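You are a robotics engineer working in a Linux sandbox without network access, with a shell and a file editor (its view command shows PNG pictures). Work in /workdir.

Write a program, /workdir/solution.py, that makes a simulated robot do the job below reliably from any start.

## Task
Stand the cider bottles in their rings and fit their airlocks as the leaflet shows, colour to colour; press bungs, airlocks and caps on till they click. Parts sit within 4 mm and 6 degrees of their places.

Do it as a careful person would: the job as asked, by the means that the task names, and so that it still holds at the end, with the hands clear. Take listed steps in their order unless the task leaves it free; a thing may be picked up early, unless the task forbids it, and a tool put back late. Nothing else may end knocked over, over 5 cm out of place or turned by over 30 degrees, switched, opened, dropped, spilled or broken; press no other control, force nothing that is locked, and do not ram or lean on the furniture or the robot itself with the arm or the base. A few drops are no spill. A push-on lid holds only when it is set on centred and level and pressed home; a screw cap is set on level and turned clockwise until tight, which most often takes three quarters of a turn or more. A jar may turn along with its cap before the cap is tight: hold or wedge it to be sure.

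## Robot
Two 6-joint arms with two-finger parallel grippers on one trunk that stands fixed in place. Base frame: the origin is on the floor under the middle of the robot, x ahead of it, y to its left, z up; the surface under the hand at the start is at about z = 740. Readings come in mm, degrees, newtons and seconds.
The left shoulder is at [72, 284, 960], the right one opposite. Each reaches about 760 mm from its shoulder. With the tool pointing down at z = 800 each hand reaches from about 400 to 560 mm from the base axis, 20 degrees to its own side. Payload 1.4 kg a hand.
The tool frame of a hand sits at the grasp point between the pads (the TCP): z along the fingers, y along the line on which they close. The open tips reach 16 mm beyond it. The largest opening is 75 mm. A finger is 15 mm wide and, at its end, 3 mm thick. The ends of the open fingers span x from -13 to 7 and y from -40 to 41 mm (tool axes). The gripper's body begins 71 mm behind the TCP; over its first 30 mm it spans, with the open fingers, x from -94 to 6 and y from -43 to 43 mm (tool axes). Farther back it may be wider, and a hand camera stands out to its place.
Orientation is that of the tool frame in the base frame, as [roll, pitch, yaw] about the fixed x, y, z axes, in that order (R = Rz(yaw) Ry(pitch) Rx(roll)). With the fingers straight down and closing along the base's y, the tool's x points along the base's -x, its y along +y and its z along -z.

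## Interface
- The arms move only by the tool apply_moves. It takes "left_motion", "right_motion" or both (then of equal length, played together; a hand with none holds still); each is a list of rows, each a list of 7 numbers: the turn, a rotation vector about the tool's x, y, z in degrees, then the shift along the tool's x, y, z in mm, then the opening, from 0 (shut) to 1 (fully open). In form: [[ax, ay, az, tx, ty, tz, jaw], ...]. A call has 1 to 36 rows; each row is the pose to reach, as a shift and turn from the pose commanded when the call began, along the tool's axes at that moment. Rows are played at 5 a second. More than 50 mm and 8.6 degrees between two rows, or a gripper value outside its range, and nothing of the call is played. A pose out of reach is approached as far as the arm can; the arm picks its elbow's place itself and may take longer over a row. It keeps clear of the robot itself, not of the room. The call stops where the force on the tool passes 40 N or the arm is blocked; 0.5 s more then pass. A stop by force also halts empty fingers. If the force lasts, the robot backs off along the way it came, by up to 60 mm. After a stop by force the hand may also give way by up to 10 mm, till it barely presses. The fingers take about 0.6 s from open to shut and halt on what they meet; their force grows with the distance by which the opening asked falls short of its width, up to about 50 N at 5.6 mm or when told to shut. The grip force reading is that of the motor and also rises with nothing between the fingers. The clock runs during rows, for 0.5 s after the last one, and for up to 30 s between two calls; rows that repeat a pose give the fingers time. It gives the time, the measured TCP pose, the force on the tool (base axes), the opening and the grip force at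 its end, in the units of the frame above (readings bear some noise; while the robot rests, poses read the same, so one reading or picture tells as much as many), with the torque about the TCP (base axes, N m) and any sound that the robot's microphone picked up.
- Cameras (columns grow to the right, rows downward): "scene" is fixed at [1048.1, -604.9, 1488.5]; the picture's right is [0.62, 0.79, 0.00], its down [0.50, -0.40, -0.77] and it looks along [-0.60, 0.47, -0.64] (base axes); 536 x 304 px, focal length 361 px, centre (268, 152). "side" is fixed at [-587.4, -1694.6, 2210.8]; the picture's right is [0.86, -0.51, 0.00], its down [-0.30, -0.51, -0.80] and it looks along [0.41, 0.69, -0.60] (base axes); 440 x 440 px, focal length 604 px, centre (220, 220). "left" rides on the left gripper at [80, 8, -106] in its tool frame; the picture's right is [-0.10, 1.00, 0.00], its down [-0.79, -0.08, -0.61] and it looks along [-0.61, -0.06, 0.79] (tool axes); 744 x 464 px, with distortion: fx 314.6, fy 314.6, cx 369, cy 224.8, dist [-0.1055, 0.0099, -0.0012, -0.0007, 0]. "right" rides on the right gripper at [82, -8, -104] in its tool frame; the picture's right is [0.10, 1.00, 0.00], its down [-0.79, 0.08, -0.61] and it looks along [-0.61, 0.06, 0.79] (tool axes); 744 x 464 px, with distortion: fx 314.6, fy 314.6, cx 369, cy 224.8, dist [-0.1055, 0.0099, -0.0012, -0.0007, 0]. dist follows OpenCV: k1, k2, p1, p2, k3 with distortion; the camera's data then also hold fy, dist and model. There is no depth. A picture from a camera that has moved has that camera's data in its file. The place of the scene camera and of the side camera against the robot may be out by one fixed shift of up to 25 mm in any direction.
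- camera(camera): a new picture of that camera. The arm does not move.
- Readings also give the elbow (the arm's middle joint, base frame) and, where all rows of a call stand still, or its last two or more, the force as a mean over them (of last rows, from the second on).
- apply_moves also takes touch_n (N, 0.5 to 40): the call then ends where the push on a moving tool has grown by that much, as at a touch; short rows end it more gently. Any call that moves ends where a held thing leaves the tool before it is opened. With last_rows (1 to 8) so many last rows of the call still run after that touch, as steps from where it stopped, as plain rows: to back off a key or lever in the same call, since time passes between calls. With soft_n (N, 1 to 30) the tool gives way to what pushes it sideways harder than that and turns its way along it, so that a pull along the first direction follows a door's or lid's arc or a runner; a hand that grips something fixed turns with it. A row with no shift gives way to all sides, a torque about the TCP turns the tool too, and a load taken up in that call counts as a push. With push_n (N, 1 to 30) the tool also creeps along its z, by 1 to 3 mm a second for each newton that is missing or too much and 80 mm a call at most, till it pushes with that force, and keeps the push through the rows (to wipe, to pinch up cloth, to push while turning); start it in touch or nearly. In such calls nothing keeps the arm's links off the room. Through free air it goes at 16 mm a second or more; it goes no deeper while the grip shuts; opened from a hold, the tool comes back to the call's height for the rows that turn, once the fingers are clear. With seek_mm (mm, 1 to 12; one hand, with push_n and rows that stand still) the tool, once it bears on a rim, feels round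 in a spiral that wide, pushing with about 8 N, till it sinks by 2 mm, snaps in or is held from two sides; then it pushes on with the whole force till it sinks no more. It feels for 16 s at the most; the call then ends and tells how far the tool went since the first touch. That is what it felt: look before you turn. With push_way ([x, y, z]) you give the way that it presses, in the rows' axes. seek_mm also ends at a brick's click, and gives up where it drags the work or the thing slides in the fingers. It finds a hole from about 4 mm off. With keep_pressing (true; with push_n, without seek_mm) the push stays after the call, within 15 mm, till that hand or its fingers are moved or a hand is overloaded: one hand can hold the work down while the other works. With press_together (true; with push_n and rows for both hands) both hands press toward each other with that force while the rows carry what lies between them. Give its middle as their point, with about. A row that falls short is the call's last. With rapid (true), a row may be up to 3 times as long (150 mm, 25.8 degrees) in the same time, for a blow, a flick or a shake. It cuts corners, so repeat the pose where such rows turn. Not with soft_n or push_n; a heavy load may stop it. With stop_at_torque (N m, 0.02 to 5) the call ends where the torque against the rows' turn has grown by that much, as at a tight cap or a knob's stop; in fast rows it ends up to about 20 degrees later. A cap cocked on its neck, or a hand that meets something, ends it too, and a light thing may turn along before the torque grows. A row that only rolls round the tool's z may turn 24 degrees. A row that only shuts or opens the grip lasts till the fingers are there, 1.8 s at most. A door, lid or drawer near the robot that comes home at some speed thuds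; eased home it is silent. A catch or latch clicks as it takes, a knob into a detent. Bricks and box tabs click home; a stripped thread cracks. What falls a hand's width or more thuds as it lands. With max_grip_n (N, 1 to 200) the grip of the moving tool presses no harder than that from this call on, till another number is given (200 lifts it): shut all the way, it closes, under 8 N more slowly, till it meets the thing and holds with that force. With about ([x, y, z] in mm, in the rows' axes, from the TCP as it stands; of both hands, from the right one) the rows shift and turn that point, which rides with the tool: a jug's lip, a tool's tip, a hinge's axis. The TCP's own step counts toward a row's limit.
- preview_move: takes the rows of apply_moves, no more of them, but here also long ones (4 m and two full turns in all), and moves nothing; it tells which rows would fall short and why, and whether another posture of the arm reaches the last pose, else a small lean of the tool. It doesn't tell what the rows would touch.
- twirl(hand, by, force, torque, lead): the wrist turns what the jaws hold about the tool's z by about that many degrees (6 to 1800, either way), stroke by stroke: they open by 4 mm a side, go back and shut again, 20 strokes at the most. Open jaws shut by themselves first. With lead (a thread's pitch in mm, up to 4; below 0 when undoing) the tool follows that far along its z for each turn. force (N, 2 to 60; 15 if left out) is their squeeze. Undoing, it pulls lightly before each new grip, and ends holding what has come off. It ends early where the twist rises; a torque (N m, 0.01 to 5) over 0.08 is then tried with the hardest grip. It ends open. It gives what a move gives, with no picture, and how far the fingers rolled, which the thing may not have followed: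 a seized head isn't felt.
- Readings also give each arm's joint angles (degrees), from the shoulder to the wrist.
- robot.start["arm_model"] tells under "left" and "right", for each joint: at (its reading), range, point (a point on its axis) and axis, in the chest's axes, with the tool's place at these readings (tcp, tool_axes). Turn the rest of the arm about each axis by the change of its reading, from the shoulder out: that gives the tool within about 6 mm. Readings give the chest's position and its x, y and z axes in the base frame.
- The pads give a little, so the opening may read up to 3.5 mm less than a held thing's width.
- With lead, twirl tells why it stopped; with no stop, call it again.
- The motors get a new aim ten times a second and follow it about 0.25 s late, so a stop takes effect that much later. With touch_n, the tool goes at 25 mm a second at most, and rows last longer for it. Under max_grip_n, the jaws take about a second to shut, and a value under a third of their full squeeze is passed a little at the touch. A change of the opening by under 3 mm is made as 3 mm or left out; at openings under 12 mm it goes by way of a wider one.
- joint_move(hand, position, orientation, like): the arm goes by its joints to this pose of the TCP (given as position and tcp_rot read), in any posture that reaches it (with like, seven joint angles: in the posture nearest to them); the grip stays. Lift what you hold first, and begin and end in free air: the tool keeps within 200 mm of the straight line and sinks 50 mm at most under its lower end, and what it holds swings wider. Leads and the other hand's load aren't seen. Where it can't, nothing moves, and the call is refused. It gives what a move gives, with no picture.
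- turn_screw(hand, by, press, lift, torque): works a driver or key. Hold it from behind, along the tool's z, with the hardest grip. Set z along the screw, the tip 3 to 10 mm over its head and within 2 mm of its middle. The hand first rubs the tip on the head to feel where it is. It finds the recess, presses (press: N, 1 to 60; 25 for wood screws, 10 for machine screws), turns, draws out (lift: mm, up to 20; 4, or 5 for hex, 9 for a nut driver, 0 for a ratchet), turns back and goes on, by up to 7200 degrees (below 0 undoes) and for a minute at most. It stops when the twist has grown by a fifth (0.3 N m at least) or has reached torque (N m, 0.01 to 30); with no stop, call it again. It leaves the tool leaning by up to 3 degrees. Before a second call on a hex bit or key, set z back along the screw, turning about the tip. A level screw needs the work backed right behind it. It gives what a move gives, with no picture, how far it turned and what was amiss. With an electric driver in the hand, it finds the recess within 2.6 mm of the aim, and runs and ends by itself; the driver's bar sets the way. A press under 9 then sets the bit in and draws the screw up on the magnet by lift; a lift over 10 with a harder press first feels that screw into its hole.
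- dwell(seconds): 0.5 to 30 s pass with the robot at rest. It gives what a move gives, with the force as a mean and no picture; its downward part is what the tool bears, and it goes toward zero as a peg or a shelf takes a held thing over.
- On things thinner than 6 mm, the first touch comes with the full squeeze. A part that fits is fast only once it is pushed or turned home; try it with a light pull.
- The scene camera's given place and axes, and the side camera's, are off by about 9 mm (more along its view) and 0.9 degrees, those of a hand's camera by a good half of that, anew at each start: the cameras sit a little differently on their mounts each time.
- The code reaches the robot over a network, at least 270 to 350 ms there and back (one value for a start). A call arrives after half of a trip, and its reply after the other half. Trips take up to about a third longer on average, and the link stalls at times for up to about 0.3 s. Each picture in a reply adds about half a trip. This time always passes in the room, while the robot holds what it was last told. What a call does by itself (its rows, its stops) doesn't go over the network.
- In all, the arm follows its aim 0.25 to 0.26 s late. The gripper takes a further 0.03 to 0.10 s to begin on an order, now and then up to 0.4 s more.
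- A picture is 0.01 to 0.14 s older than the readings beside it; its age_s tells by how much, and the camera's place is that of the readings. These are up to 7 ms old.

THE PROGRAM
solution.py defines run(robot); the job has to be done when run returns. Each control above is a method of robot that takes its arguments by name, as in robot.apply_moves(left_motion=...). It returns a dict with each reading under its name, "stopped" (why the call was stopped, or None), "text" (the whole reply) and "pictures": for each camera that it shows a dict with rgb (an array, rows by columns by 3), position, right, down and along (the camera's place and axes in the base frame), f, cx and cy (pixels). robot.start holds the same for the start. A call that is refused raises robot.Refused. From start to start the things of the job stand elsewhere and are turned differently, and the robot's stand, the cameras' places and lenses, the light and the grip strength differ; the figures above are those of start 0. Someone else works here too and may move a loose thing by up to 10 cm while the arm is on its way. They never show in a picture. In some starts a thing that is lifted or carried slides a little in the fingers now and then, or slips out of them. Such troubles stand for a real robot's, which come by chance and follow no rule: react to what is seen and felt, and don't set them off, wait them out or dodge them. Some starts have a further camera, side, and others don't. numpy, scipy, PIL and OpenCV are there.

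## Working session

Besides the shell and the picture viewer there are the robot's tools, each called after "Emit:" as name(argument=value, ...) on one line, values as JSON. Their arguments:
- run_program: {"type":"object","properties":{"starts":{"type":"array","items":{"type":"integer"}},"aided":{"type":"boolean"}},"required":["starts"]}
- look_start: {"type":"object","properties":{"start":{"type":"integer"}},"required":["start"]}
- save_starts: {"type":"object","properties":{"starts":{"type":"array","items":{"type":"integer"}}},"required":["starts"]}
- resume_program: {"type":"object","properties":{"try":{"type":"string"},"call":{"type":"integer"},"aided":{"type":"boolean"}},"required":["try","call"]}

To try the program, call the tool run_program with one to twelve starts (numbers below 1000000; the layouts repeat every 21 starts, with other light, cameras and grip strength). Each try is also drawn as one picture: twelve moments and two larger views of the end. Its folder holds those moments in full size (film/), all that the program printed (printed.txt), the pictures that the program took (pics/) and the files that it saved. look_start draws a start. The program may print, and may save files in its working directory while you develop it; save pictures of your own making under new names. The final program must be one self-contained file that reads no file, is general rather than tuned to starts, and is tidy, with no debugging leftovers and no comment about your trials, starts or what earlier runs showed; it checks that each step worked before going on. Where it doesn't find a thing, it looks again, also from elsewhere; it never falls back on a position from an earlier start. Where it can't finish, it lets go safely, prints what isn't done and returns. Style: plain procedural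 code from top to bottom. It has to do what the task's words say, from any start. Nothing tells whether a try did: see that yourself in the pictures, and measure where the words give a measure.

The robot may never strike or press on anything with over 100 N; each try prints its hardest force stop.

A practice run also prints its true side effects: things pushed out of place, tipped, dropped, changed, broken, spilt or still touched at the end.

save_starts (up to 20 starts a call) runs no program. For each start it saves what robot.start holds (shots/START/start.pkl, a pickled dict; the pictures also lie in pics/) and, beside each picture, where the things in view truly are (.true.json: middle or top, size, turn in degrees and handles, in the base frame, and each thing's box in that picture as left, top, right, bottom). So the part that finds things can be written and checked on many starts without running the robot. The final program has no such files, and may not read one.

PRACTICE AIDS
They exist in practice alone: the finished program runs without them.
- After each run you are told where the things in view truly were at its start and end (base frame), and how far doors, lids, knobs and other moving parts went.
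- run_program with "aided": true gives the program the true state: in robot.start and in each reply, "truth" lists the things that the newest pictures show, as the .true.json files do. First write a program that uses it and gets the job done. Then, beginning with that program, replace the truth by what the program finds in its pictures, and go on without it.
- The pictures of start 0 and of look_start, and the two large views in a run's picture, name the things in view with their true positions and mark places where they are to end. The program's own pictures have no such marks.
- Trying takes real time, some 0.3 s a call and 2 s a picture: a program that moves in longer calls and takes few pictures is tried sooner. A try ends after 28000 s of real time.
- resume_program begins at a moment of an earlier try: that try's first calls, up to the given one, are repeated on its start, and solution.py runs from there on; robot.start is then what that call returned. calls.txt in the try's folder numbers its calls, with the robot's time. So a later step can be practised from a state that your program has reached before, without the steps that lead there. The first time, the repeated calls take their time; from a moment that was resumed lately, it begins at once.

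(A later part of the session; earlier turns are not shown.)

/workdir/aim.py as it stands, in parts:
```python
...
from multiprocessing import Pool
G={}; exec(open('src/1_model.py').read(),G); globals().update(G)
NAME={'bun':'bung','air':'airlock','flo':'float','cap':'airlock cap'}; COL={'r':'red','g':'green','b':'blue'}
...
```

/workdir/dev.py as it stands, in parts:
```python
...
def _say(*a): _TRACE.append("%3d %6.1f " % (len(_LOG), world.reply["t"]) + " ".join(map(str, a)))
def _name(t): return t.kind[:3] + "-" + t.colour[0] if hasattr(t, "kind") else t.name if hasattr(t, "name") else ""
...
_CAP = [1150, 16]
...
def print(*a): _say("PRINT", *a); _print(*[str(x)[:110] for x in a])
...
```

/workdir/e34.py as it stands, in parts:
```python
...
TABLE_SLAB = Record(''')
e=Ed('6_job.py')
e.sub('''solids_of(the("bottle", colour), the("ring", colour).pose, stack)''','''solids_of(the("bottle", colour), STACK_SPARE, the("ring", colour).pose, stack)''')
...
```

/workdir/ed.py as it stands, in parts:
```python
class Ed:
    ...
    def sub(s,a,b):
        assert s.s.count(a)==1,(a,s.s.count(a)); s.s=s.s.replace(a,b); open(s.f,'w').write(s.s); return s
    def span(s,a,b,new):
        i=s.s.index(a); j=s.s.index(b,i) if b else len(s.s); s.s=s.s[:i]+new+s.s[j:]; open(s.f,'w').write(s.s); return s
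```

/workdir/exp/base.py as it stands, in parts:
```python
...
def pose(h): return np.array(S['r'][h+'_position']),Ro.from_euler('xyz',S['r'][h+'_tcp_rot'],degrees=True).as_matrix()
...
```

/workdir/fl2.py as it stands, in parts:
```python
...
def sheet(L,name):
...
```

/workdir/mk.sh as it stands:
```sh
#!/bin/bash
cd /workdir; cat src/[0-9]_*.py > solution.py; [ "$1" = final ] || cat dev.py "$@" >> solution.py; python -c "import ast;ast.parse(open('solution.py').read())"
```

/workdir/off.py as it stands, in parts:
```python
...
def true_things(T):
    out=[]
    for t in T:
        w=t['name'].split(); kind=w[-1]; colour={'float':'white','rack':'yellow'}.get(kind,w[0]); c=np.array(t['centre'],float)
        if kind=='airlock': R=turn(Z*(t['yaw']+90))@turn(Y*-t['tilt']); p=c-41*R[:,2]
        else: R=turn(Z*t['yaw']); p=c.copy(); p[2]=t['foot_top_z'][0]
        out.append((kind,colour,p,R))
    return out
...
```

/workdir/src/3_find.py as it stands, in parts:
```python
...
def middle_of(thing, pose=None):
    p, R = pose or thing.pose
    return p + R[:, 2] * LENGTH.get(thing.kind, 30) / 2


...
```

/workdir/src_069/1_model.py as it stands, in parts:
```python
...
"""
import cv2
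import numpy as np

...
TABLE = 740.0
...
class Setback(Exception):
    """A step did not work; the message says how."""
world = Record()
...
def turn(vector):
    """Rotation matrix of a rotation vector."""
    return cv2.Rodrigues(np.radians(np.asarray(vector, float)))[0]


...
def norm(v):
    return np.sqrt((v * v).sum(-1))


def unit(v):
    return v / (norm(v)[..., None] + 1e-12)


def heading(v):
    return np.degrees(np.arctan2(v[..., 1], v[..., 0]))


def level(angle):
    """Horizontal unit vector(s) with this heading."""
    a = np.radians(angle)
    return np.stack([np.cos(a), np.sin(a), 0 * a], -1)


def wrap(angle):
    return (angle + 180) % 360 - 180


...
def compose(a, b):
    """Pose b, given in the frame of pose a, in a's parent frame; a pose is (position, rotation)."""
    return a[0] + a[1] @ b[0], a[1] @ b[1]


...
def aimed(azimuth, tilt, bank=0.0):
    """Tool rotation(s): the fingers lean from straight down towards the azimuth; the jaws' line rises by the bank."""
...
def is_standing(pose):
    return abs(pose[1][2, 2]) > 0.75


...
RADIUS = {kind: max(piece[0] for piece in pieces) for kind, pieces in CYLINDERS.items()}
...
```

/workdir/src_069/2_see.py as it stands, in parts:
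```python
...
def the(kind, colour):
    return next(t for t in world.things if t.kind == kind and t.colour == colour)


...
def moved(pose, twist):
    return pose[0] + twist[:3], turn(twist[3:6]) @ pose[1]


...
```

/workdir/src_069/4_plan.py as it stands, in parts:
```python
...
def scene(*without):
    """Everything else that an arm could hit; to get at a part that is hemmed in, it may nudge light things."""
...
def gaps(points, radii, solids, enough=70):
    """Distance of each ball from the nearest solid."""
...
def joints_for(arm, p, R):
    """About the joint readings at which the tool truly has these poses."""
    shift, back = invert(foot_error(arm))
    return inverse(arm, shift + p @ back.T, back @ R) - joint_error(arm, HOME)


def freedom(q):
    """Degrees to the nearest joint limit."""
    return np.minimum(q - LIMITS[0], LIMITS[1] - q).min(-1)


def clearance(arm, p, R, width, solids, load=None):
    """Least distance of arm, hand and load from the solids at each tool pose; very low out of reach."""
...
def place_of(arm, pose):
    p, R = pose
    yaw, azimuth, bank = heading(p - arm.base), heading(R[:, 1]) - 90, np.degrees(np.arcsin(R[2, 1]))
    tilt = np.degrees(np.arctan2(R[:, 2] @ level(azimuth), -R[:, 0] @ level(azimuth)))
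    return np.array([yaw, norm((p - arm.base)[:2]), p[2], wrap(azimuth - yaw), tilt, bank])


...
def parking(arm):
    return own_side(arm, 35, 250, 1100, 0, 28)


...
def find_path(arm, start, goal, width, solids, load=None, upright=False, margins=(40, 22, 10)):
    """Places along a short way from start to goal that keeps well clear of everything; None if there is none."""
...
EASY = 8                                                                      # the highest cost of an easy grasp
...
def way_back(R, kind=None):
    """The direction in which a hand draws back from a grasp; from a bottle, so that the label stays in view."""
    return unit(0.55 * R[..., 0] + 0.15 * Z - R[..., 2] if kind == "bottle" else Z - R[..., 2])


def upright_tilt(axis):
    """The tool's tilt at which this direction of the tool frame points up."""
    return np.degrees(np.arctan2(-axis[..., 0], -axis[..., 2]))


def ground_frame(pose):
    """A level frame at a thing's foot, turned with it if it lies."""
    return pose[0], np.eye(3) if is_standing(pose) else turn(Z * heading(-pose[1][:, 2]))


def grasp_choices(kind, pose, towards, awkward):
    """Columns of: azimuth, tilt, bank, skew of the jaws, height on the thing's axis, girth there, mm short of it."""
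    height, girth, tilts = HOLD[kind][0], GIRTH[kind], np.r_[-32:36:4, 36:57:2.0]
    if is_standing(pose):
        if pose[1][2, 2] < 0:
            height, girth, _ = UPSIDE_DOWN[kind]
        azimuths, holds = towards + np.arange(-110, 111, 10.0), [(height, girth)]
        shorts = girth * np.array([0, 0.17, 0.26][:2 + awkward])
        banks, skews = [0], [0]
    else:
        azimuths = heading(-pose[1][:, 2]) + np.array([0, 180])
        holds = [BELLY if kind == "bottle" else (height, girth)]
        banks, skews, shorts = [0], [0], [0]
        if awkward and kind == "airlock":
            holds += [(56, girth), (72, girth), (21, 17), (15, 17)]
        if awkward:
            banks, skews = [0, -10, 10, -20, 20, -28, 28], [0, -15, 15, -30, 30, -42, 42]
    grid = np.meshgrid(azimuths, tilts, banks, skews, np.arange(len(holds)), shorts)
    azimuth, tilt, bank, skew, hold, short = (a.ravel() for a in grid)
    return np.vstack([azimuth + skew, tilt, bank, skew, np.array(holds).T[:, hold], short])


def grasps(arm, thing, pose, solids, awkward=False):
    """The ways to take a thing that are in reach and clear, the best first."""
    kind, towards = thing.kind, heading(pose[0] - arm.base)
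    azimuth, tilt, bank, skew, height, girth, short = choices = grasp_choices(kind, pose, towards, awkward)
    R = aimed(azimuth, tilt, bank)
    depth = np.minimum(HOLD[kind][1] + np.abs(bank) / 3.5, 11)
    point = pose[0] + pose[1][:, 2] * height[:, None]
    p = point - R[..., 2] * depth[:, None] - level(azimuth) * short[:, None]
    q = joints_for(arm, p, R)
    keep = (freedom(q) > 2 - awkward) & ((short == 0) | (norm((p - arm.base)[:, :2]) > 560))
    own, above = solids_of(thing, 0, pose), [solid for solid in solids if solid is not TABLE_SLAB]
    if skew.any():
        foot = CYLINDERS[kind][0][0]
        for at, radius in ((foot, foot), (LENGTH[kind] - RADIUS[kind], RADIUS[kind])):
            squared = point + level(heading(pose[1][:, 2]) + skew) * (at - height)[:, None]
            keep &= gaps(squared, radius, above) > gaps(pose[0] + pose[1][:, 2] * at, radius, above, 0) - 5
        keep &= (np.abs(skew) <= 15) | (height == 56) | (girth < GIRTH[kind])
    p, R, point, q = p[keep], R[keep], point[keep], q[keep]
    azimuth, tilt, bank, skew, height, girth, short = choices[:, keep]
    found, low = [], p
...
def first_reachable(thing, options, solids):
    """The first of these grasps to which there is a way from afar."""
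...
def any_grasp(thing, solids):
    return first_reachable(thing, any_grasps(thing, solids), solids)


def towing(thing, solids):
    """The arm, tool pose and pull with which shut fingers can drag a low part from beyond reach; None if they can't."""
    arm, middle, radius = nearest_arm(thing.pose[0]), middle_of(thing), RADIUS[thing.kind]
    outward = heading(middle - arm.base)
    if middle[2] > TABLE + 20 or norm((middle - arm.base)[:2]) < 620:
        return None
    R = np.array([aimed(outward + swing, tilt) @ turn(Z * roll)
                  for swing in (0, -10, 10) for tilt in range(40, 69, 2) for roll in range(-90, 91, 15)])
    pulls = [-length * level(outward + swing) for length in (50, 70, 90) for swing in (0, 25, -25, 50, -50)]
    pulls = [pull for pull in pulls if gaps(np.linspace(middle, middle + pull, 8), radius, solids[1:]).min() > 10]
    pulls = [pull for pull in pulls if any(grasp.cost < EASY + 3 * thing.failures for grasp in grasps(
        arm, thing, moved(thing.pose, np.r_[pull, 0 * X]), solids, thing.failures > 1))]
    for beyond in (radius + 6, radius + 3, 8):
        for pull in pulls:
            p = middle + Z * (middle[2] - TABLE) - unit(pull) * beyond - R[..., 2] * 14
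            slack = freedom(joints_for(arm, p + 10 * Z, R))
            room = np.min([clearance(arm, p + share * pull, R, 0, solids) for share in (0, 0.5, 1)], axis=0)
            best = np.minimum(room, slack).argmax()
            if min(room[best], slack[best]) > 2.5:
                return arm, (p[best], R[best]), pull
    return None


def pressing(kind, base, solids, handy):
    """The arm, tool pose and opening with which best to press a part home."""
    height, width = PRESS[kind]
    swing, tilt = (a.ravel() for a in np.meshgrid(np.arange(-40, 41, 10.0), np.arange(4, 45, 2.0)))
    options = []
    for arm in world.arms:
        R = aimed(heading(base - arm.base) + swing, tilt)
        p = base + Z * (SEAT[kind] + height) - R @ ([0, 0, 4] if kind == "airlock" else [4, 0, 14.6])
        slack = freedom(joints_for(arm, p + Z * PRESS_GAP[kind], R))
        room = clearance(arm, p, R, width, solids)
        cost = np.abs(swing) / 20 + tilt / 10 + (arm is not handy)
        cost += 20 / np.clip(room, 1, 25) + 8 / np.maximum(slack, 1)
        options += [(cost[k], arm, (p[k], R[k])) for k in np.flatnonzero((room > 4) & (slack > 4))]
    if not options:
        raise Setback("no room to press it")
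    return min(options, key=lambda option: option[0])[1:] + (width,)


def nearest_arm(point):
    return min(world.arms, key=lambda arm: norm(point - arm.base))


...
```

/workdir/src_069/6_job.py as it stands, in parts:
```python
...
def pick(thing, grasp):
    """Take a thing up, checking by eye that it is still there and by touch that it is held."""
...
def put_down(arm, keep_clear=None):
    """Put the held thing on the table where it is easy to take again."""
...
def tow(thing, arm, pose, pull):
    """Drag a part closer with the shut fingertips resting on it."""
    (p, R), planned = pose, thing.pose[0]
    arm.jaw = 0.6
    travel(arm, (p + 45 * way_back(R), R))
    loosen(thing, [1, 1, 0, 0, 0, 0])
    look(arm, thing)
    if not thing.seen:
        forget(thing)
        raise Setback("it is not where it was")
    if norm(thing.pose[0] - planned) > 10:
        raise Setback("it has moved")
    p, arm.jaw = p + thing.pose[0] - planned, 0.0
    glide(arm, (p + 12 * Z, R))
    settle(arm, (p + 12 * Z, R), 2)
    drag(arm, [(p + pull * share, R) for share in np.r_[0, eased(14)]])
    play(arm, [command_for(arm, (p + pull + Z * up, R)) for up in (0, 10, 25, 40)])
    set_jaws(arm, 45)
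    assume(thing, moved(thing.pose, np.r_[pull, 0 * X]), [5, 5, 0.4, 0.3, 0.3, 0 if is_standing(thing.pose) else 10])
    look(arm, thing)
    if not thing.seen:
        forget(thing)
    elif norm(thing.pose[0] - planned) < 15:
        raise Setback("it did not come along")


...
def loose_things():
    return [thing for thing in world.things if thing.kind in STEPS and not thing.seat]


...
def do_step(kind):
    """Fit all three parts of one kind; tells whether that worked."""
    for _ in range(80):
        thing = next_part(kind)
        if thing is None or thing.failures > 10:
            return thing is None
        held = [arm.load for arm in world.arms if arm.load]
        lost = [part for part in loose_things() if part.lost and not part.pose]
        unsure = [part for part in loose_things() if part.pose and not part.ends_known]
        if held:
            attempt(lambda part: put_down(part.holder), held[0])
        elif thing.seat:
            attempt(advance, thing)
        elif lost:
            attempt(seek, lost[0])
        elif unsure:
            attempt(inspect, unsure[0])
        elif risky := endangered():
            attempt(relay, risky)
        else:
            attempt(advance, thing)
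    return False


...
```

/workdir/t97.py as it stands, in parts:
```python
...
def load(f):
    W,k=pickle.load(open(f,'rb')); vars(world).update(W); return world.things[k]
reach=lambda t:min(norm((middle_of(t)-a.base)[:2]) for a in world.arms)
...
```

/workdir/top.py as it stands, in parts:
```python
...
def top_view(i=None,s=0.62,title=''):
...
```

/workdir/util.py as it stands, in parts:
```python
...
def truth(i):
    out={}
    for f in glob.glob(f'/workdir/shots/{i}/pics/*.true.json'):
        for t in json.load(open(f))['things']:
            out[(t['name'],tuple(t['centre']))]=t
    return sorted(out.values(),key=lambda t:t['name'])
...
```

```bash
cd /workdir; grep -h "none" /tmp/m1.txt /tmp/m2.txt | cut -c9- | sed 's/.pkl//; s/ none 1//; s/stacks /s/; s/ white//' | sort -k2,2 -s | paste - - -; cat top.py
```

```text
5_13 airlock blue 5 [702. 243.] 645 s8	19_10 airlock green 4 [803. -77.] 775 s6	19_10 airlock green 7 [773. -25.] 764 s6
19_10 airlock green 8 [813. -27.] 801 s6	2_4 bottle red 4 [747. 542.] 729 s0	2_4 bottle red 8 [725. 625.] 740 s0
6_2 bottle blue 0 [778. 378.] 722 s0	11_1 bottle blue 4 [774. 156.] 728 s0	13_1 bottle green 1 [784. 363.] 727 s0
13_1 bottle green 2 [757. 481.] 720 s0	13_1 bottle green 6 [818. 418.] 767 s0	13_1 bottle green 7 [818. 362.] 760 s0
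13_1 bottle green 10 [789. 461.] 746 s0	5_6 bung red 10 [787. -51.] 768 s3	11_5 bung red 2 [ 819. -303.] 759 s3
11_5 bung red 4 [ 846. -299.] 786 s3	11_5 bung red 11 [ 814. -289.] 754 s3	12_5 bung green 6 [ 856. -366.] 799 s3
12_5 bung green 7 [ 829. -420.] 778 s3	12_5 bung green 11 [ 825. -319.] 765 s3	14_5 bung red 0 [775.   4.] 774 s3
14_5 bung red 6 [779. -41.] 764 s3	17_7 bung green 1 [763.  65.] 741 s3	17_7 bung green 3 [749.   9.] 747 s3
17_7 bung green 4 [790. 105.] 755 s3	17_7 bung green 5 [788.  75.] 762 s3	20_5 bung red 5 [568. -74.] 556 s4
3_17 cap blue 1 [706.  18.] 705 s12	4_16 cap red 6 [837. 180.] 786 s12	7_19 cap blue 9 [520. 238.] 464 s13
11_15 cap blue 8 [ 645. -115.] 613 s12	11_15 cap blue 11 [ 663. -238.] 606 s12	12_19 cap green 1 [587.  19.] 598 s12
12_19 cap green 7 [579.  24.] 588 s12	0_13 float 0 [ 792. -255.] 733 s9	0_13 float 4 [ 792. -338.] 733 s9
0_13 float 6 [ 823. -316.] 764 s9	0_13 float 8 [ 764. -364.] 707 s9	4_12 float 11 [791. 356.] 733 s9
5_5 float 6 [ 781. -143.] 738 s3	5_5 float 11 [748. -44.] 735 s3	6_1 float 6 [769. -18.] 763 s0
6_1 float 11 [759.  -4.] 759 s0	6_14 float 2 [574. -17.] 587 s10	8_2 float 1 [745. 103.] 713 s0
9_13 float 2 [762.  -9.] 760 s9	9_13 float 3 [704.  34.] 696 s9	9_13 float 5 [758. -57.] 739 s9
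9_13 float 6 [740. -69.] 718 s9	9_13 float 9 [764.  47.] 748 s9	9_15 float 2 [562.  18.] 576 s10
9_15 float 3 [573.  70.] 562 s10	9_15 float 4 [572.  28.] 579 s10	9_15 float 5 [598.  71.] 585 s10
9_15 float 6 [578.  43.] 578 s10	9_15 float 8 [578.  63.] 570 s10	9_15 float 11 [604.  75.] 589 s10
12_15 float 2 [ 766. -224.] 710 s9	12_15 float 5 [ 752. -189.] 701 s9	12_15 float 9 [ 752. -217.] 697 s9
13_13 float 0 [757. -61.] 737 s9	13_13 float 1 [700.  80.] 677 s9	13_13 float 4 [760.   3.] 760 s9
13_15 float 3 [586.  80.] 570 s10	13_15 float 9 [600. 114.] 571 s10	13_15 float 11 [574.  88.] 557 s10
14_14 float 3 [578. 194.] 528 s9	14_14 float 4 [660. 224.] 604 s9	14_14 float 6 [685. 216.] 631 s9
14_14 float 7 [678. 271.] 619 s9	14_14 float 9 [586. 274.] 526 s9	14_14 float 11 [659. 248.] 602 s9
15_13 float 0 [615. -62.] 604 s9	15_13 float 1 [727. -68.] 706 s9	15_13 float 5 [740. -60.] 721 s9
15_13 float 7 [700. -44.] 689 s9	15_13 float 9 [743. -35.] 733 s9	16_16 float 2 [704. -11.] 705 s9
16_16 float 5 [ 768. -103.] 735 s9	16_16 float 6 [719.  15.] 718 s9	17_17 float 0 [602. 244.] 545 s11
17_17 float 3 [693. 163.] 647 s11	17_17 float 4 [687. 186.] 637 s11	17_17 float 6 [597. 235.] 541 s11
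17_17 float 7 [614. 234.] 558 s11	17_17 float 9 [609. 234.] 552 s11	17_17 float 11 [618. 230.] 563 s11
18_14 float 1 [756. -93.] 726 s9	18_14 float 10 [732. -36.] 722 s9	20_13 float 0 [702.  -9.] 705 s9
20_13 float 1 [ 761. -149.] 717 s9	20_13 float 3 [660.  10.] 666 s9	20_13 float 8 [694. -17.] 695 s9
20_13 float 9 [717.  17.] 715 s9	20_13 float 11 [ 756. -145.] 713 s9	20_14 float 6 [656. -16.] 660 s10
20_14 float 8 [683. -14.] 686 s10	20_14 float 11 [635. -13.] 643 s10	
from off import *
def top_view(i=None,s=0.62,title=''):
    W=int(1500*s); H=int(820*s); im=np.full((H,W,3),235,np.uint8)
    def px(p): p=np.atleast_2d(p); return np.c_[(750-p[:,1])*s,(860-p[:,0])*s].astype(np.int32)
    col={'red':(220,30,30),'green':(20,160,40),'blue':(30,60,220),'yellow':(210,170,40),'white':(120,120,120)}
    for a in world.arms:
        for r in (300,520,600,716): cv2.circle(im,tuple(px(a.base)[0].tolist()),int(r*s),(200,200,200),1)
    if world.leaflet:
        (c,R),h=world.leaflet; cv2.polylines(im,[cv2.convexHull(px(c+block((-h[0],h[0]),(-h[1],h[1]),(-140,))@R.T))],True,(0,0,0))
    for t in sorted(world.things,key=lambda t:t.kind!='rack'):
        if t.pose:
            for pts,_ in pieces_of(t,t.pose):
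                hull=cv2.convexHull(px(pts))
                if t.kind in('ring','cap'): cv2.polylines(im,[hull],True,col[t.colour],2)
                else: cv2.fillPoly(im,[hull],col[t.colour])
    cv2.putText(im,title,(5,20),0,.7,(0,0,0),2)
    return im
if __name__=='__main__':
    ims=[]
    for i in map(int,sys.argv[1:]):
        load_map(i); ims.append(top_view(title=f'L{i}'))
    util.sheet(ims,'view/top.png',2)
```

```bash
cd /workdir && export OMP_NUM_THREADS=1; cat synth.py; cat msum.py; (python mock.py $(seq 301 320) > /tmp/s1.txt 2>&1 &  python mock.py $(seq 321 340) > /tmp/s2.txt 2>&1; wait; echo done > /tmp/sdone) > /dev/null 2>&1 &
```

```text
from off import *
L=pickle.load(open('/workdir/lay.pkl','rb'))
def synth(seed):
    rng=np.random.default_rng(seed)
    arms,things,cov,_=pickle.load(open(f'/workdir/maps/{rng.integers(21)}.pkl','rb'))
    _,P0,leaf=L[rng.integers(21)]
    pool={k:np.array([p[0]+p[1][:,2]*LENGTH.get(k,0)/2 for F,P,l in L for (kk,c,_),p in P.items() if kk==k]) for k in STEPS}
    while True:
        S=[Record(pose=(np.array([0,0,TABLE]),turn(Z*90)),half=np.array(h),spare=8) for h in([150,47,20],[176,10,6])]; M=[]; out=[]
        rack=P0[('rack','yellow',15)]; S.append(Record(pose=compose(rack,(15*Z,np.eye(3))),half=np.array([90,30,15]),spare=0))
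        for k,t in enumerate(things):
            if t.kind in('ring','rack'): out.append(P0[(t.kind,t.colour,k)]); continue
            while True:
                m=pool[t.kind][rng.integers(len(pool[t.kind]))]+rng.normal(0,22,3); m[2]=TABLE
                if (m[:2]<pool[t.kind].min(0)[:2]-5).any() or (m[:2]>pool[t.kind].max(0)[:2]+5).any(): continue
                pose=resting(t.kind,m,rng.uniform(0,360),90*(t.kind=='airlock')); B=balls_of(t.kind,pose)
                if gaps(B[:,:3],B[:,3],S).min()>7 and all(norm((m-x)[:2])>r+(60 if t.kind=='bottle' else 24) for x,r in M): break
            M.append((m,60 if t.kind=='bottle' else 24)); S+=solids_of(Record(kind=t.kind,stack=[t.kind]),0,pose); out.append(pose)
        stands=[(np.array([x,y,0.]),np.eye(3)) for x in(450,500,550) for y in range(-100,401,50)]
        if rng.random()<.12: stands=[(np.array([321+dx,461+dy,0.]),turn(Z*45)) for dx in(0,35) for dy in(0,-70,-140)]
        C=np.array([m for m,r in M]); ok=[]
        for F in stands:
            W=F[0]+C@F[1].T; d=np.min([norm((W-a.base)[:,:2]) for a in arms],axis=0)
            if d.max()<705 and d.min()>200 and ((W[:,0]>240)|(abs(W[:,1])>600)).all(): ok.append((d.max()+rng.uniform(0,60)+15*(F[0][0]!=500),F))
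        if ok: break
    F=min(ok,key=lambda o:o[0])[1]
    for t,p in zip(things,out): t.pose=compose(F,p)
    return arms,things,cov,(compose(F,leaf[0]),leaf[1])
import sys,re,collections
ok=0;n=0
for f in sys.argv[1:]:
  for l in open(f):
    if not l.startswith('L'): print(l[:150].rstrip()); continue
    w=l.split(); n+=1; good=' OK' in l; ok+=good
    msg=collections.Counter(re.findall(r'\[([a-zA-Z][^\]]*)\]',l))
    if msg or not good: print(w[0],sum('>' in x for x in w),'relays',dict(msg),'OK' if good else 'FAIL '+('' if msg else l[-230:].strip()),w[-1])
print(ok,'of',n)
```

```bash
cd /workdir && export OMP_NUM_THREADS=1; cat > t98.py <<'EOF'
from t97 import *
import top
ims=[]
for f in sys.argv[1:]:
    t=load(f'hard/{f}.pkl'); im=top.top_view(title=f); p=middle_of(t); cv2.circle(im,(int((750-p[1])*.62),int((860-p[0])*.62)),16,(255,0,255),2); ims.append(im[:400,100:830])
util.sheet(ims,'view/top.png',2)
EOF
python t98.py 9_15_5 14_14_7 17_17_3 20_14_11 12_15_9 0_13_8 11_15_11 17_7_1
```

```text
(no output)
```

View /workdir/view/top.png

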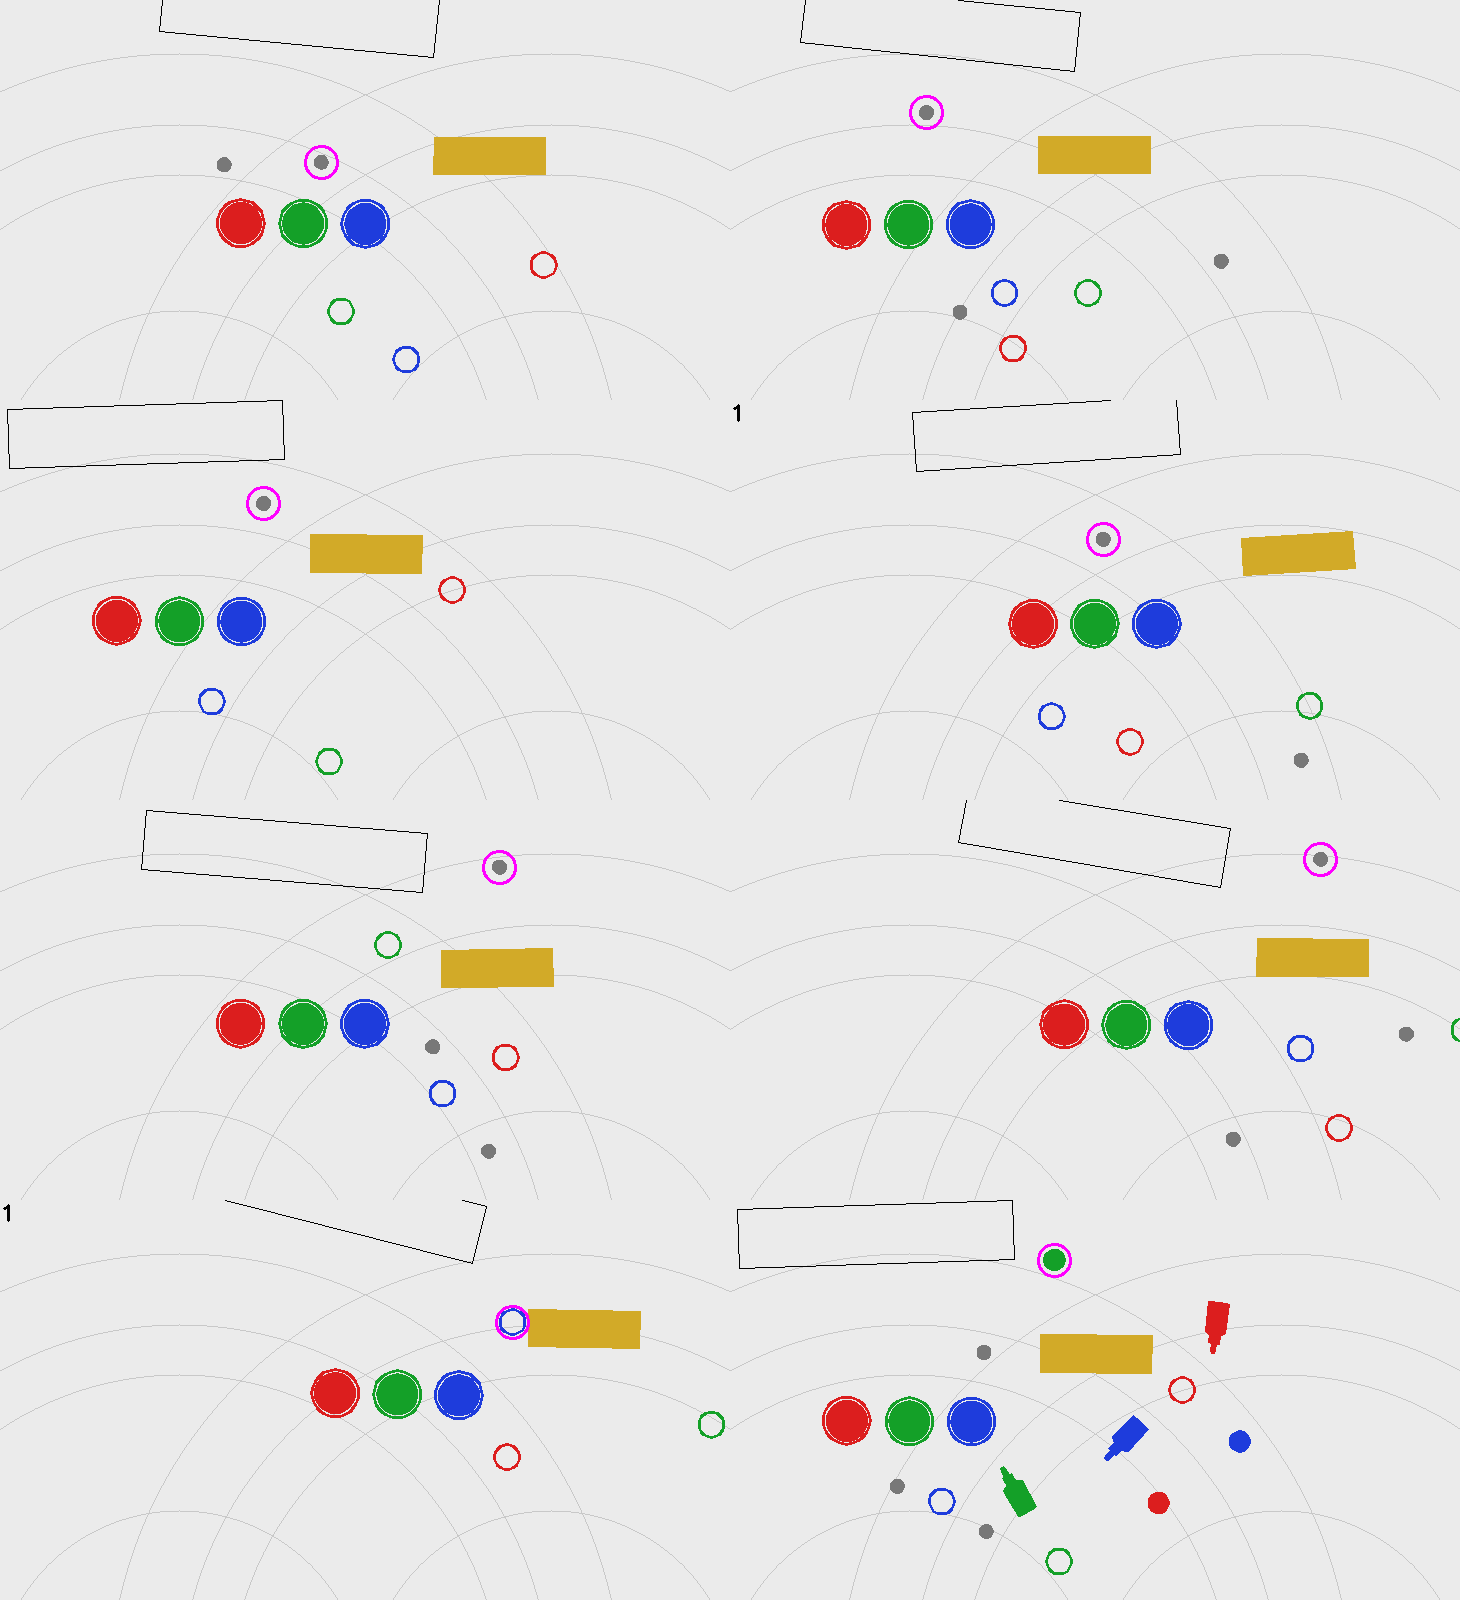

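```bash
cd /workdir && export OMP_NUM_THREADS=1; cat > t99.py <<'EOF'
from t97 import *
import off, collections
src=open('src/4_plan.py').read()
a=src.index('def grasp_choices'); b=src.index('def grasps(')
exec(src[a:b].replace("np.r_[-32:36:4, 36:57:2.0]","np.r_[-32:36:4, 36:57 + 16 * awkward:2.0]"),vars(off))
def towing2(thing, solids, wide):
    middle, radius = middle_of(thing), RADIUS[thing.kind]
    if middle[2] > TABLE + 25: return None
    for arm in sorted(world.arms,key=lambda a:norm(middle-a.base))[:1+wide]:
        outward = heading(middle - arm.base)
        if norm((middle-arm.base)[:2])>800: continue
        R = np.array([aimed(outward + swing, tilt) @ turn(Z * roll)
                  for swing in (0, -10, 10)+wide*(-25,25,-45,45,-65,65) for tilt in range(40-20*wide, 79, 2) for roll in range(-90, 91, 15)])
        top=middle + Z * (middle[2] - TABLE)
        R=R[clearance(arm,top+8*level(outward+180)-R[...,2]*14,R,0,solids)>-4]
        if not len(R): continue
        pulls = [-length * level(outward + swing) for length in (50, 70, 90) for swing in (0, 25, -25, 50, -50)+wide*(80,-80,110,-110)]
        pulls = [pull for pull in pulls if gaps(np.linspace(middle, middle + pull, 8), radius, solids[1:]).min() > 10]
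        pulls = [pull for pull in pulls if any(grasp.cost < EASY + 3 * thing.failures for hand in ([arm] if not wide else world.arms) for grasp in off.grasps(
            hand, thing, moved(thing.pose, np.r_[pull, 0 * X]), solids, thing.failures > 1))]
        for beyond in (radius + 6, radius + 3, 8, 0, -6):
            for pull in pulls:
                p = top - unit(pull) * beyond - R[..., 2] * 14
                slack = freedom(joints_for(arm, p + 10 * Z, R))
                room = np.min([clearance(arm, p + share * pull, R, 0, solids) for share in (0, 0.5, 1)], axis=0)
                best = np.minimum(room, slack).argmax()
                if min(room[best], slack[best]) > 2.5:
                    goal=place_of(arm,(p[best]+45*way_back(R[best]),R[best]))
                    return beyond, find_path(arm,parking(arm),goal,45,solids) is not None
    return None
C=collections.Counter()
for f in sorted(glob.glob('hard/*.pkl')):
    t=load(f); t.failures=6; t.nudge=7.5; S=scene(t,*[o for o in loose_things() if o.pose]); t0=time.time()
    g=any_grasp(t,S)
    if g: h='grasp'; w=place_of(g.arm,compose(ground_frame(t.pose),g.tool))[4].round()
    elif w:=towing2(t,S,False): h='tow'
    elif w:=towing2(t,S,True): h='wide'
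    else: h='none'
    C[t.kind,h]+=1; print(f[5:-4],t.kind,round(reach(t)),h,w,'%.0fs'%(time.time()-t0),flush=True)
print(sorted(C.items()))
EOF
timeout 570 python t99.py > /tmp/h.txt 2>&1; cat /tmp/h.txt | paste - - - ; python msum.py /tmp/s1.txt /tmp/s2.txt
```

```text
0_13_0 float 733 tow (17, True) 3s	0_13_4 float 733 tow (17, True) 5s	0_13_6 float 764 tow (0, True) 2s
0_13_8 float 707 tow (17, True) 7s	11_15_11 cap 606 grasp 32.0 0s	11_15_8 cap 613 wide (-6, True) 6s
11_1_4 bottle 728 grasp 66.0 0s	11_5_11 bung 754 tow (8, True) 3s	11_5_2 bung 759 tow (-6, True) 2s
11_5_4 bung 786 none None 0s	12_15_2 float 710 tow (17, True) 6s	12_15_5 float 701 tow (17, True) 8s
12_15_9 float 697 tow (17, True) 11s	12_19_1 cap 598 wide (26, True) 9s	12_19_7 cap 588 wide (26, True) 6s
12_5_11 bung 765 none None 0s	12_5_6 bung 799 none None 0s	12_5_7 bung 778 none None 0s
13_13_0 float 737 grasp 60.0 0s	13_13_1 float 677 wide (17, True) 27s	13_13_4 float 760 wide (17, True) 8s
13_15_11 float 557 wide (0, True) 18s	13_15_3 float 570 wide (0, True) 18s	13_15_9 float 571 wide (17, True) 17s
13_1_1 bottle 727 grasp 66.0 0s	13_1_10 bottle 746 grasp 72.0 0s	13_1_2 bottle 720 grasp 68.0 0s
13_1_6 bottle 767 none None 0s	13_1_7 bottle 760 none None 0s	13_7_5 airlock 722 tow (23, True) 17s
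14_14_11 float 602 wide (17, True) 21s	14_14_3 float 528 wide (17, True) 29s	14_14_4 float 604 wide (17, True) 18s
14_14_6 float 631 wide (17, True) 25s	14_14_7 float 619 wide (17, True) 25s	14_14_9 float 526 wide (17, False) 38s
14_5_0 bung 774 none None 1s	14_5_6 bung 764 tow (8, True) 2s	15_13_0 float 604 grasp 60.0 1s
15_13_1 float 706 wide (17, True) 12s	15_13_5 float 721 wide (17, True) 5s	15_13_7 float 689 wide (0, True) 11s
15_13_9 float 733 wide (0, True) 5s	16_16_2 float 705 grasp 60.0 0s	16_16_5 float 735 tow (17, True) 3s
16_16_6 float 718 wide (0, True) 7s	17_17_0 float 545 wide (17, False) 9s	17_17_11 float 563 wide (17, False) 10s
17_17_3 float 647 grasp 60.0 2s	17_17_4 float 637 wide (17, True) 17s	17_17_6 float 541 wide (17, False) 10s
17_17_7 float 558 wide (17, False) 12s	17_17_9 float 552 wide (17, False) 12s	17_7_1 bung 741 tow (0, True) 4s
17_7_3 bung 747 tow (0, True) 3s	17_7_4 bung 755 none None 1s	17_7_5 bung 762 none None 1s
18_14_1 float 726 tow (17, True) 6s	18_14_10 float 722 grasp 60.0 0s	19_10_4 airlock 775 tow (-6, True) 8s
19_10_5 airlock 726 grasp 54.0 1s	19_10_7 airlock 764 tow (0, True) 10s	19_10_8 airlock 801 none None 0s
20_13_0 float 705 tow (0, True) 6s	20_13_1 float 717 grasp 60.0 0s	20_13_11 float 713 grasp 60.0 0s
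20_13_3 float 666 grasp 60.0 1s	20_13_8 float 695 tow (0, True) 10s	20_13_9 float 715 tow (17, True) 7s
20_14_11 float 643 grasp 60.0 1s	20_14_6 float 660 grasp 60.0 0s	20_14_8 float 686 wide (17, True) 12s
20_5_5 bung 556 none None 3s	2_4_4 bottle 729 grasp 68.0 0s	2_4_8 bottle 740 grasp 68.0 0s
3_10_9 airlock 696 tow (23, True) 18s	3_17_1 cap 705 wide (26, True) 9s	4_12_11 float 733 tow (17, True) 7s
4_16_6 cap 786 tow (-6, True) 2s		
L304 3 relays {} FAIL bot-r:l36 bot-b:l36 bot-g:l32 bun-g:r48 bun-r:l46 bun-b:l16 air-g:l20> air-g:l-16 air-r:r32> air-r:l-12 air-b:r-20 flo-w:l28 NOPATH[-19. 541. 816. -40.  28.   0.][   0.  356. 1039.   -0.   28.   -0.][10. 13.] | 268c 1654r 78p 68s 68s
13 of 14
```

```bash
cd /workdir && export OMP_NUM_THREADS=1; python msum.py /tmp/s1.txt /tmp/s2.txt; ls /tmp/sdone; cp -r src /tmp/src_before_tow; python - <<'EOF'
from ed import Ed
e = Ed('4_plan.py')
e.sub('''        banks, skews = [0], [0]
    else:''', '''        banks, skews, tilts = [0], [0], np.r_[tilts, 58:58 + 16 * awkward:2]
    else:''')
e.sub('''    keep = (freedom(q) > 2 - awkward) & ((short == 0) | (norm((p - arm.base)[:, :2]) > 560))
''', '''    keep = (freedom(q) > 2 - awkward) & ((short == 0) | (norm((p - arm.base)[:, :2]) > 560))
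    keep &= (tilt < 58) | (thing.failures > 1)
''')
e.span('def towing(', 'def pressing(', '''def towing(thing, solids):
    """The arm, tool pose and pull with which shut fingers can drag a part to a better place; None if they can't.

    At first only a low, far part is drawn towards the nearer arm; as a last resort either arm drags a part any way.
    """
    middle, radius, last_resort = middle_of(thing), RADIUS[thing.kind], thing.failures > 3
    top, arms = middle + Z * (middle[2] - TABLE), sorted(world.arms, key=lambda arm: norm(middle - arm.base))
    if top[2] > TABLE + 40 + 10 * last_resort or not (last_resort or norm((middle - arms[0].base)[:2]) > 620):
        return None
    arms, inward = arms[:1 + last_resort], heading(arms[0].base - middle)
    swings, tilts, veers, beyonds = (0, -10, 10), range(40, 69, 2), (0, 25, -25, 50, -50), (radius + 6, radius + 3, 8)
    if last_resort:
        swings, tilts = swings + (-25, 25, -45, 45, -65, 65), range(20, 79, 3)
        veers, beyonds = veers + (80, -80, 110, -110), beyonds + (0, -6)
    postures = []
    for arm in arms:
        R = np.array([aimed(heading(middle - arm.base) + swing, tilt) @ turn(Z * roll)
                      for swing in swings for tilt in tilts for roll in range(-90, 91, 15)])
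        R = R[clearance(arm, top + 6 * level(inward) - R[..., 2] * 14, R, 0, solids) > -12]
        postures += [(arm, R)] * (len(R) > 0)
    pulls = [length * level(inward + veer) for length in (50, 70, 90) for veer in veers if postures]
    pulls = [pull for pull in pulls if gaps(np.linspace(middle, middle + pull, 8), radius, solids[1:]).min() > 10]
    pulls = [pull for pull in pulls if any(grasp.cost < EASY + 3 * thing.failures for arm in arms for grasp in grasps(
        arm, thing, moved(thing.pose, np.r_[pull, 0 * X]), solids, thing.failures > 1))]
    for beyond, pull, (arm, R) in itertools.product(beyonds, pulls, postures):
        p = top - unit(pull) * beyond - R[..., 2] * 14
        way = [(0, 0), (pull / 2, 0), (pull, 0), (45 * way_back(R), 45), (pull + 40 * Z, 45)]
        room = np.min([freedom(joints_for(arm, p + 10 * Z, R))]
                      + [clearance(arm, p + shift, R, width, solids) for shift, width in way], axis=0)
        if room.max() > 2.5:
            return arm, (p[room.argmax()], R[room.argmax()]), pull
    return None


''')
Ed('1_model.py').sub('import cv2\n', 'import itertools\n\nimport cv2\n')
e = Ed('6_job.py')
e.sub('(p, R), planned = pose, thing.pose[0]', '(p, R), planned = pose, middle_of(thing)')
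e.sub('''    if norm(thing.pose[0] - planned) > 10:
        raise Setback("it has moved")
    p, arm.jaw = p + thing.pose[0] - planned, 0.0''', '''    if norm(middle_of(thing) - planned) > 10:
        raise Setback("it has moved")
    p, arm.jaw = p + middle_of(thing) - planned, 0.0''')
e.sub('elif norm(thing.pose[0] - planned) < 15:', 'elif norm(middle_of(thing) - planned) < 15:')
e.sub('thing.failures > 10:', 'thing.failures > 15:')
EOF
awk 'length>120' src/*.py
cat > t100.py <<'EOF'
from t97 import *
import collections
old={}; s=open('/tmp/src_before_tow/4_plan.py').read(); exec(s[s.index('def towing('):s.index('def pressing(')].replace('def towing','def towing0'))
import off
for i,kind,col in((1,'bung','green'),(18,'cap','red')):
  for f in sorted(glob.glob(f'snaps/{i}_1.pkl')):
    load(f); t=the(kind,col)
    if i==18:
        T=[x for x in true_things(util.truth(i)) if x[:2]==(kind,col)][0]; t.pose=(T[2],np.eye(3))
    for fn in (towing0,towing):
        t0=time.time(); w=fn(t,scene(t,*loose_things())); print(i,w and (place_of(w[0],w[1]).round(),w[2].round()),'%.1fs'%(time.time()-t0))
EOF
python t100.py
```

```text
L304 3 relays {} FAIL bot-r:l36 bot-b:l36 bot-g:l32 bun-g:r48 bun-r:l46 bun-b:l16 air-g:l20> air-g:l-16 air-r:r32> air-r:l-12 air-b:r-20 flo-w:l28 NOPATH[-19. 541. 816. -40.  28.   0.][   0.  356. 1039.   -0.   28.   -0.][10. 13.] | 268c 1654r 78p 68s 68s
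14 of 15
1 (array([ 14., 700., 773.,  76.,  20., -51.]), array([-48., -12.,  -0.])) 1.0s
1 (array([ 14., 700., 773.,  76.,  20., -51.]), array([-48., -12.,  -0.])) 1.2s
18 (array([ 16., 732., 762., 101.,   0., -54.]), array([-50.,   7.,   0.])) 1.5s
18 (array([ 16., 732., 762., 101.,   0., -54.]), array([-50.,   7.,  -0.])) 1.1sls: cannot access '/tmp/sdone': No such file or directory
```

```bash
cd /workdir; cut -c1-8 /tmp/s1.txt /tmp/s2.txt | tr '\n' ' '; awk '{print $NF}' /tmp/s1.txt /tmp/s2.txt | tr '\n' ' '; ps aux | grep mock | head
```

```text
agent    32753  0.0  0.0   4320  2592 ?        S    03:14   0:00 grep mock
```

```bash
cd /workdir; cat > stress_tow.py <<'EOF'
# ======== practice only: force steep grasps and last-resort tows
_done = set(); _advance = advance; _product = itertools.product
def _reach(t): return min(norm((middle_of(t) - a.base)[:2]) for a in world.arms)
def _steep(thing, least):
    f, thing.failures = thing.failures, 2
    S = scene(thing); G = sorted((g for a in world.arms for g in grasps(a, thing, thing.pose, S, True) if upright_tilt(g.held[1][:, 2]) >= least), key=lambda g: g.cost)
    thing.failures = f; g = first_reachable(thing, G, S)
    _say("STRESS steep", _name(thing), bool(g))
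    if g: pick(thing, g); put_down(g.arm)
def _tow(thing, side):
    f, thing.failures = thing.failures, 4
    inward = heading(nearest_arm(thing.pose[0]).base - thing.pose[0])
    if side: itertools.product = lambda b, pulls, post: _product(b, [p for p in pulls if abs(wrap(heading(p) - inward)) > 70], post)
    try: w = towing(thing, scene(thing))
    finally: itertools.product = _product; thing.failures = f
    _say("STRESS tow", _name(thing), side, middle_of(thing).round(), w and (w[0].name, w[1][0].round(), w[1][1][:, 2].round(2), w[1][1][:, 0].round(2), w[2].round()))
    if w: tow(thing, *w)
def advance(thing):
    if thing.pose and not thing.seat and thing.slot not in _done and is_standing(thing.pose):
        _done.add(thing.slot); n = sum(t.slot in _done for t in world.things if t.kind == thing.kind)
        if thing.kind == "bottle" and n == 1 and _reach(thing) > 560: return _steep(thing, 68)
        if thing.kind == "float" and n == 2 and _reach(thing) > 600: return _steep(thing, 59)
        if thing.kind == "float" and _reach(thing) > 480: return _tow(thing, n == 3)
        if thing.kind in ("bung", "cap") and n == 1: return _tow(thing, True)
    return _advance(thing)
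_CAP[:] = [1500, 30]
EOF
bash mk.sh stress_tow.py; python -c "print([x%21 for x in [803334, 372562, 572210, 268110, 226741, 837926, 750315, 600166, 307490, 883017, 399493, 909731, 231033, 977563, 328769, 841254, 518884, 488141, 337089, 505636, 322139]])"
```

```text
[0, 1, 2, 3, 4, 5, 6, 7, 8, 9, 10, 11, 12, 13, 14, 15, 16, 17, 18, 19, 20]
```

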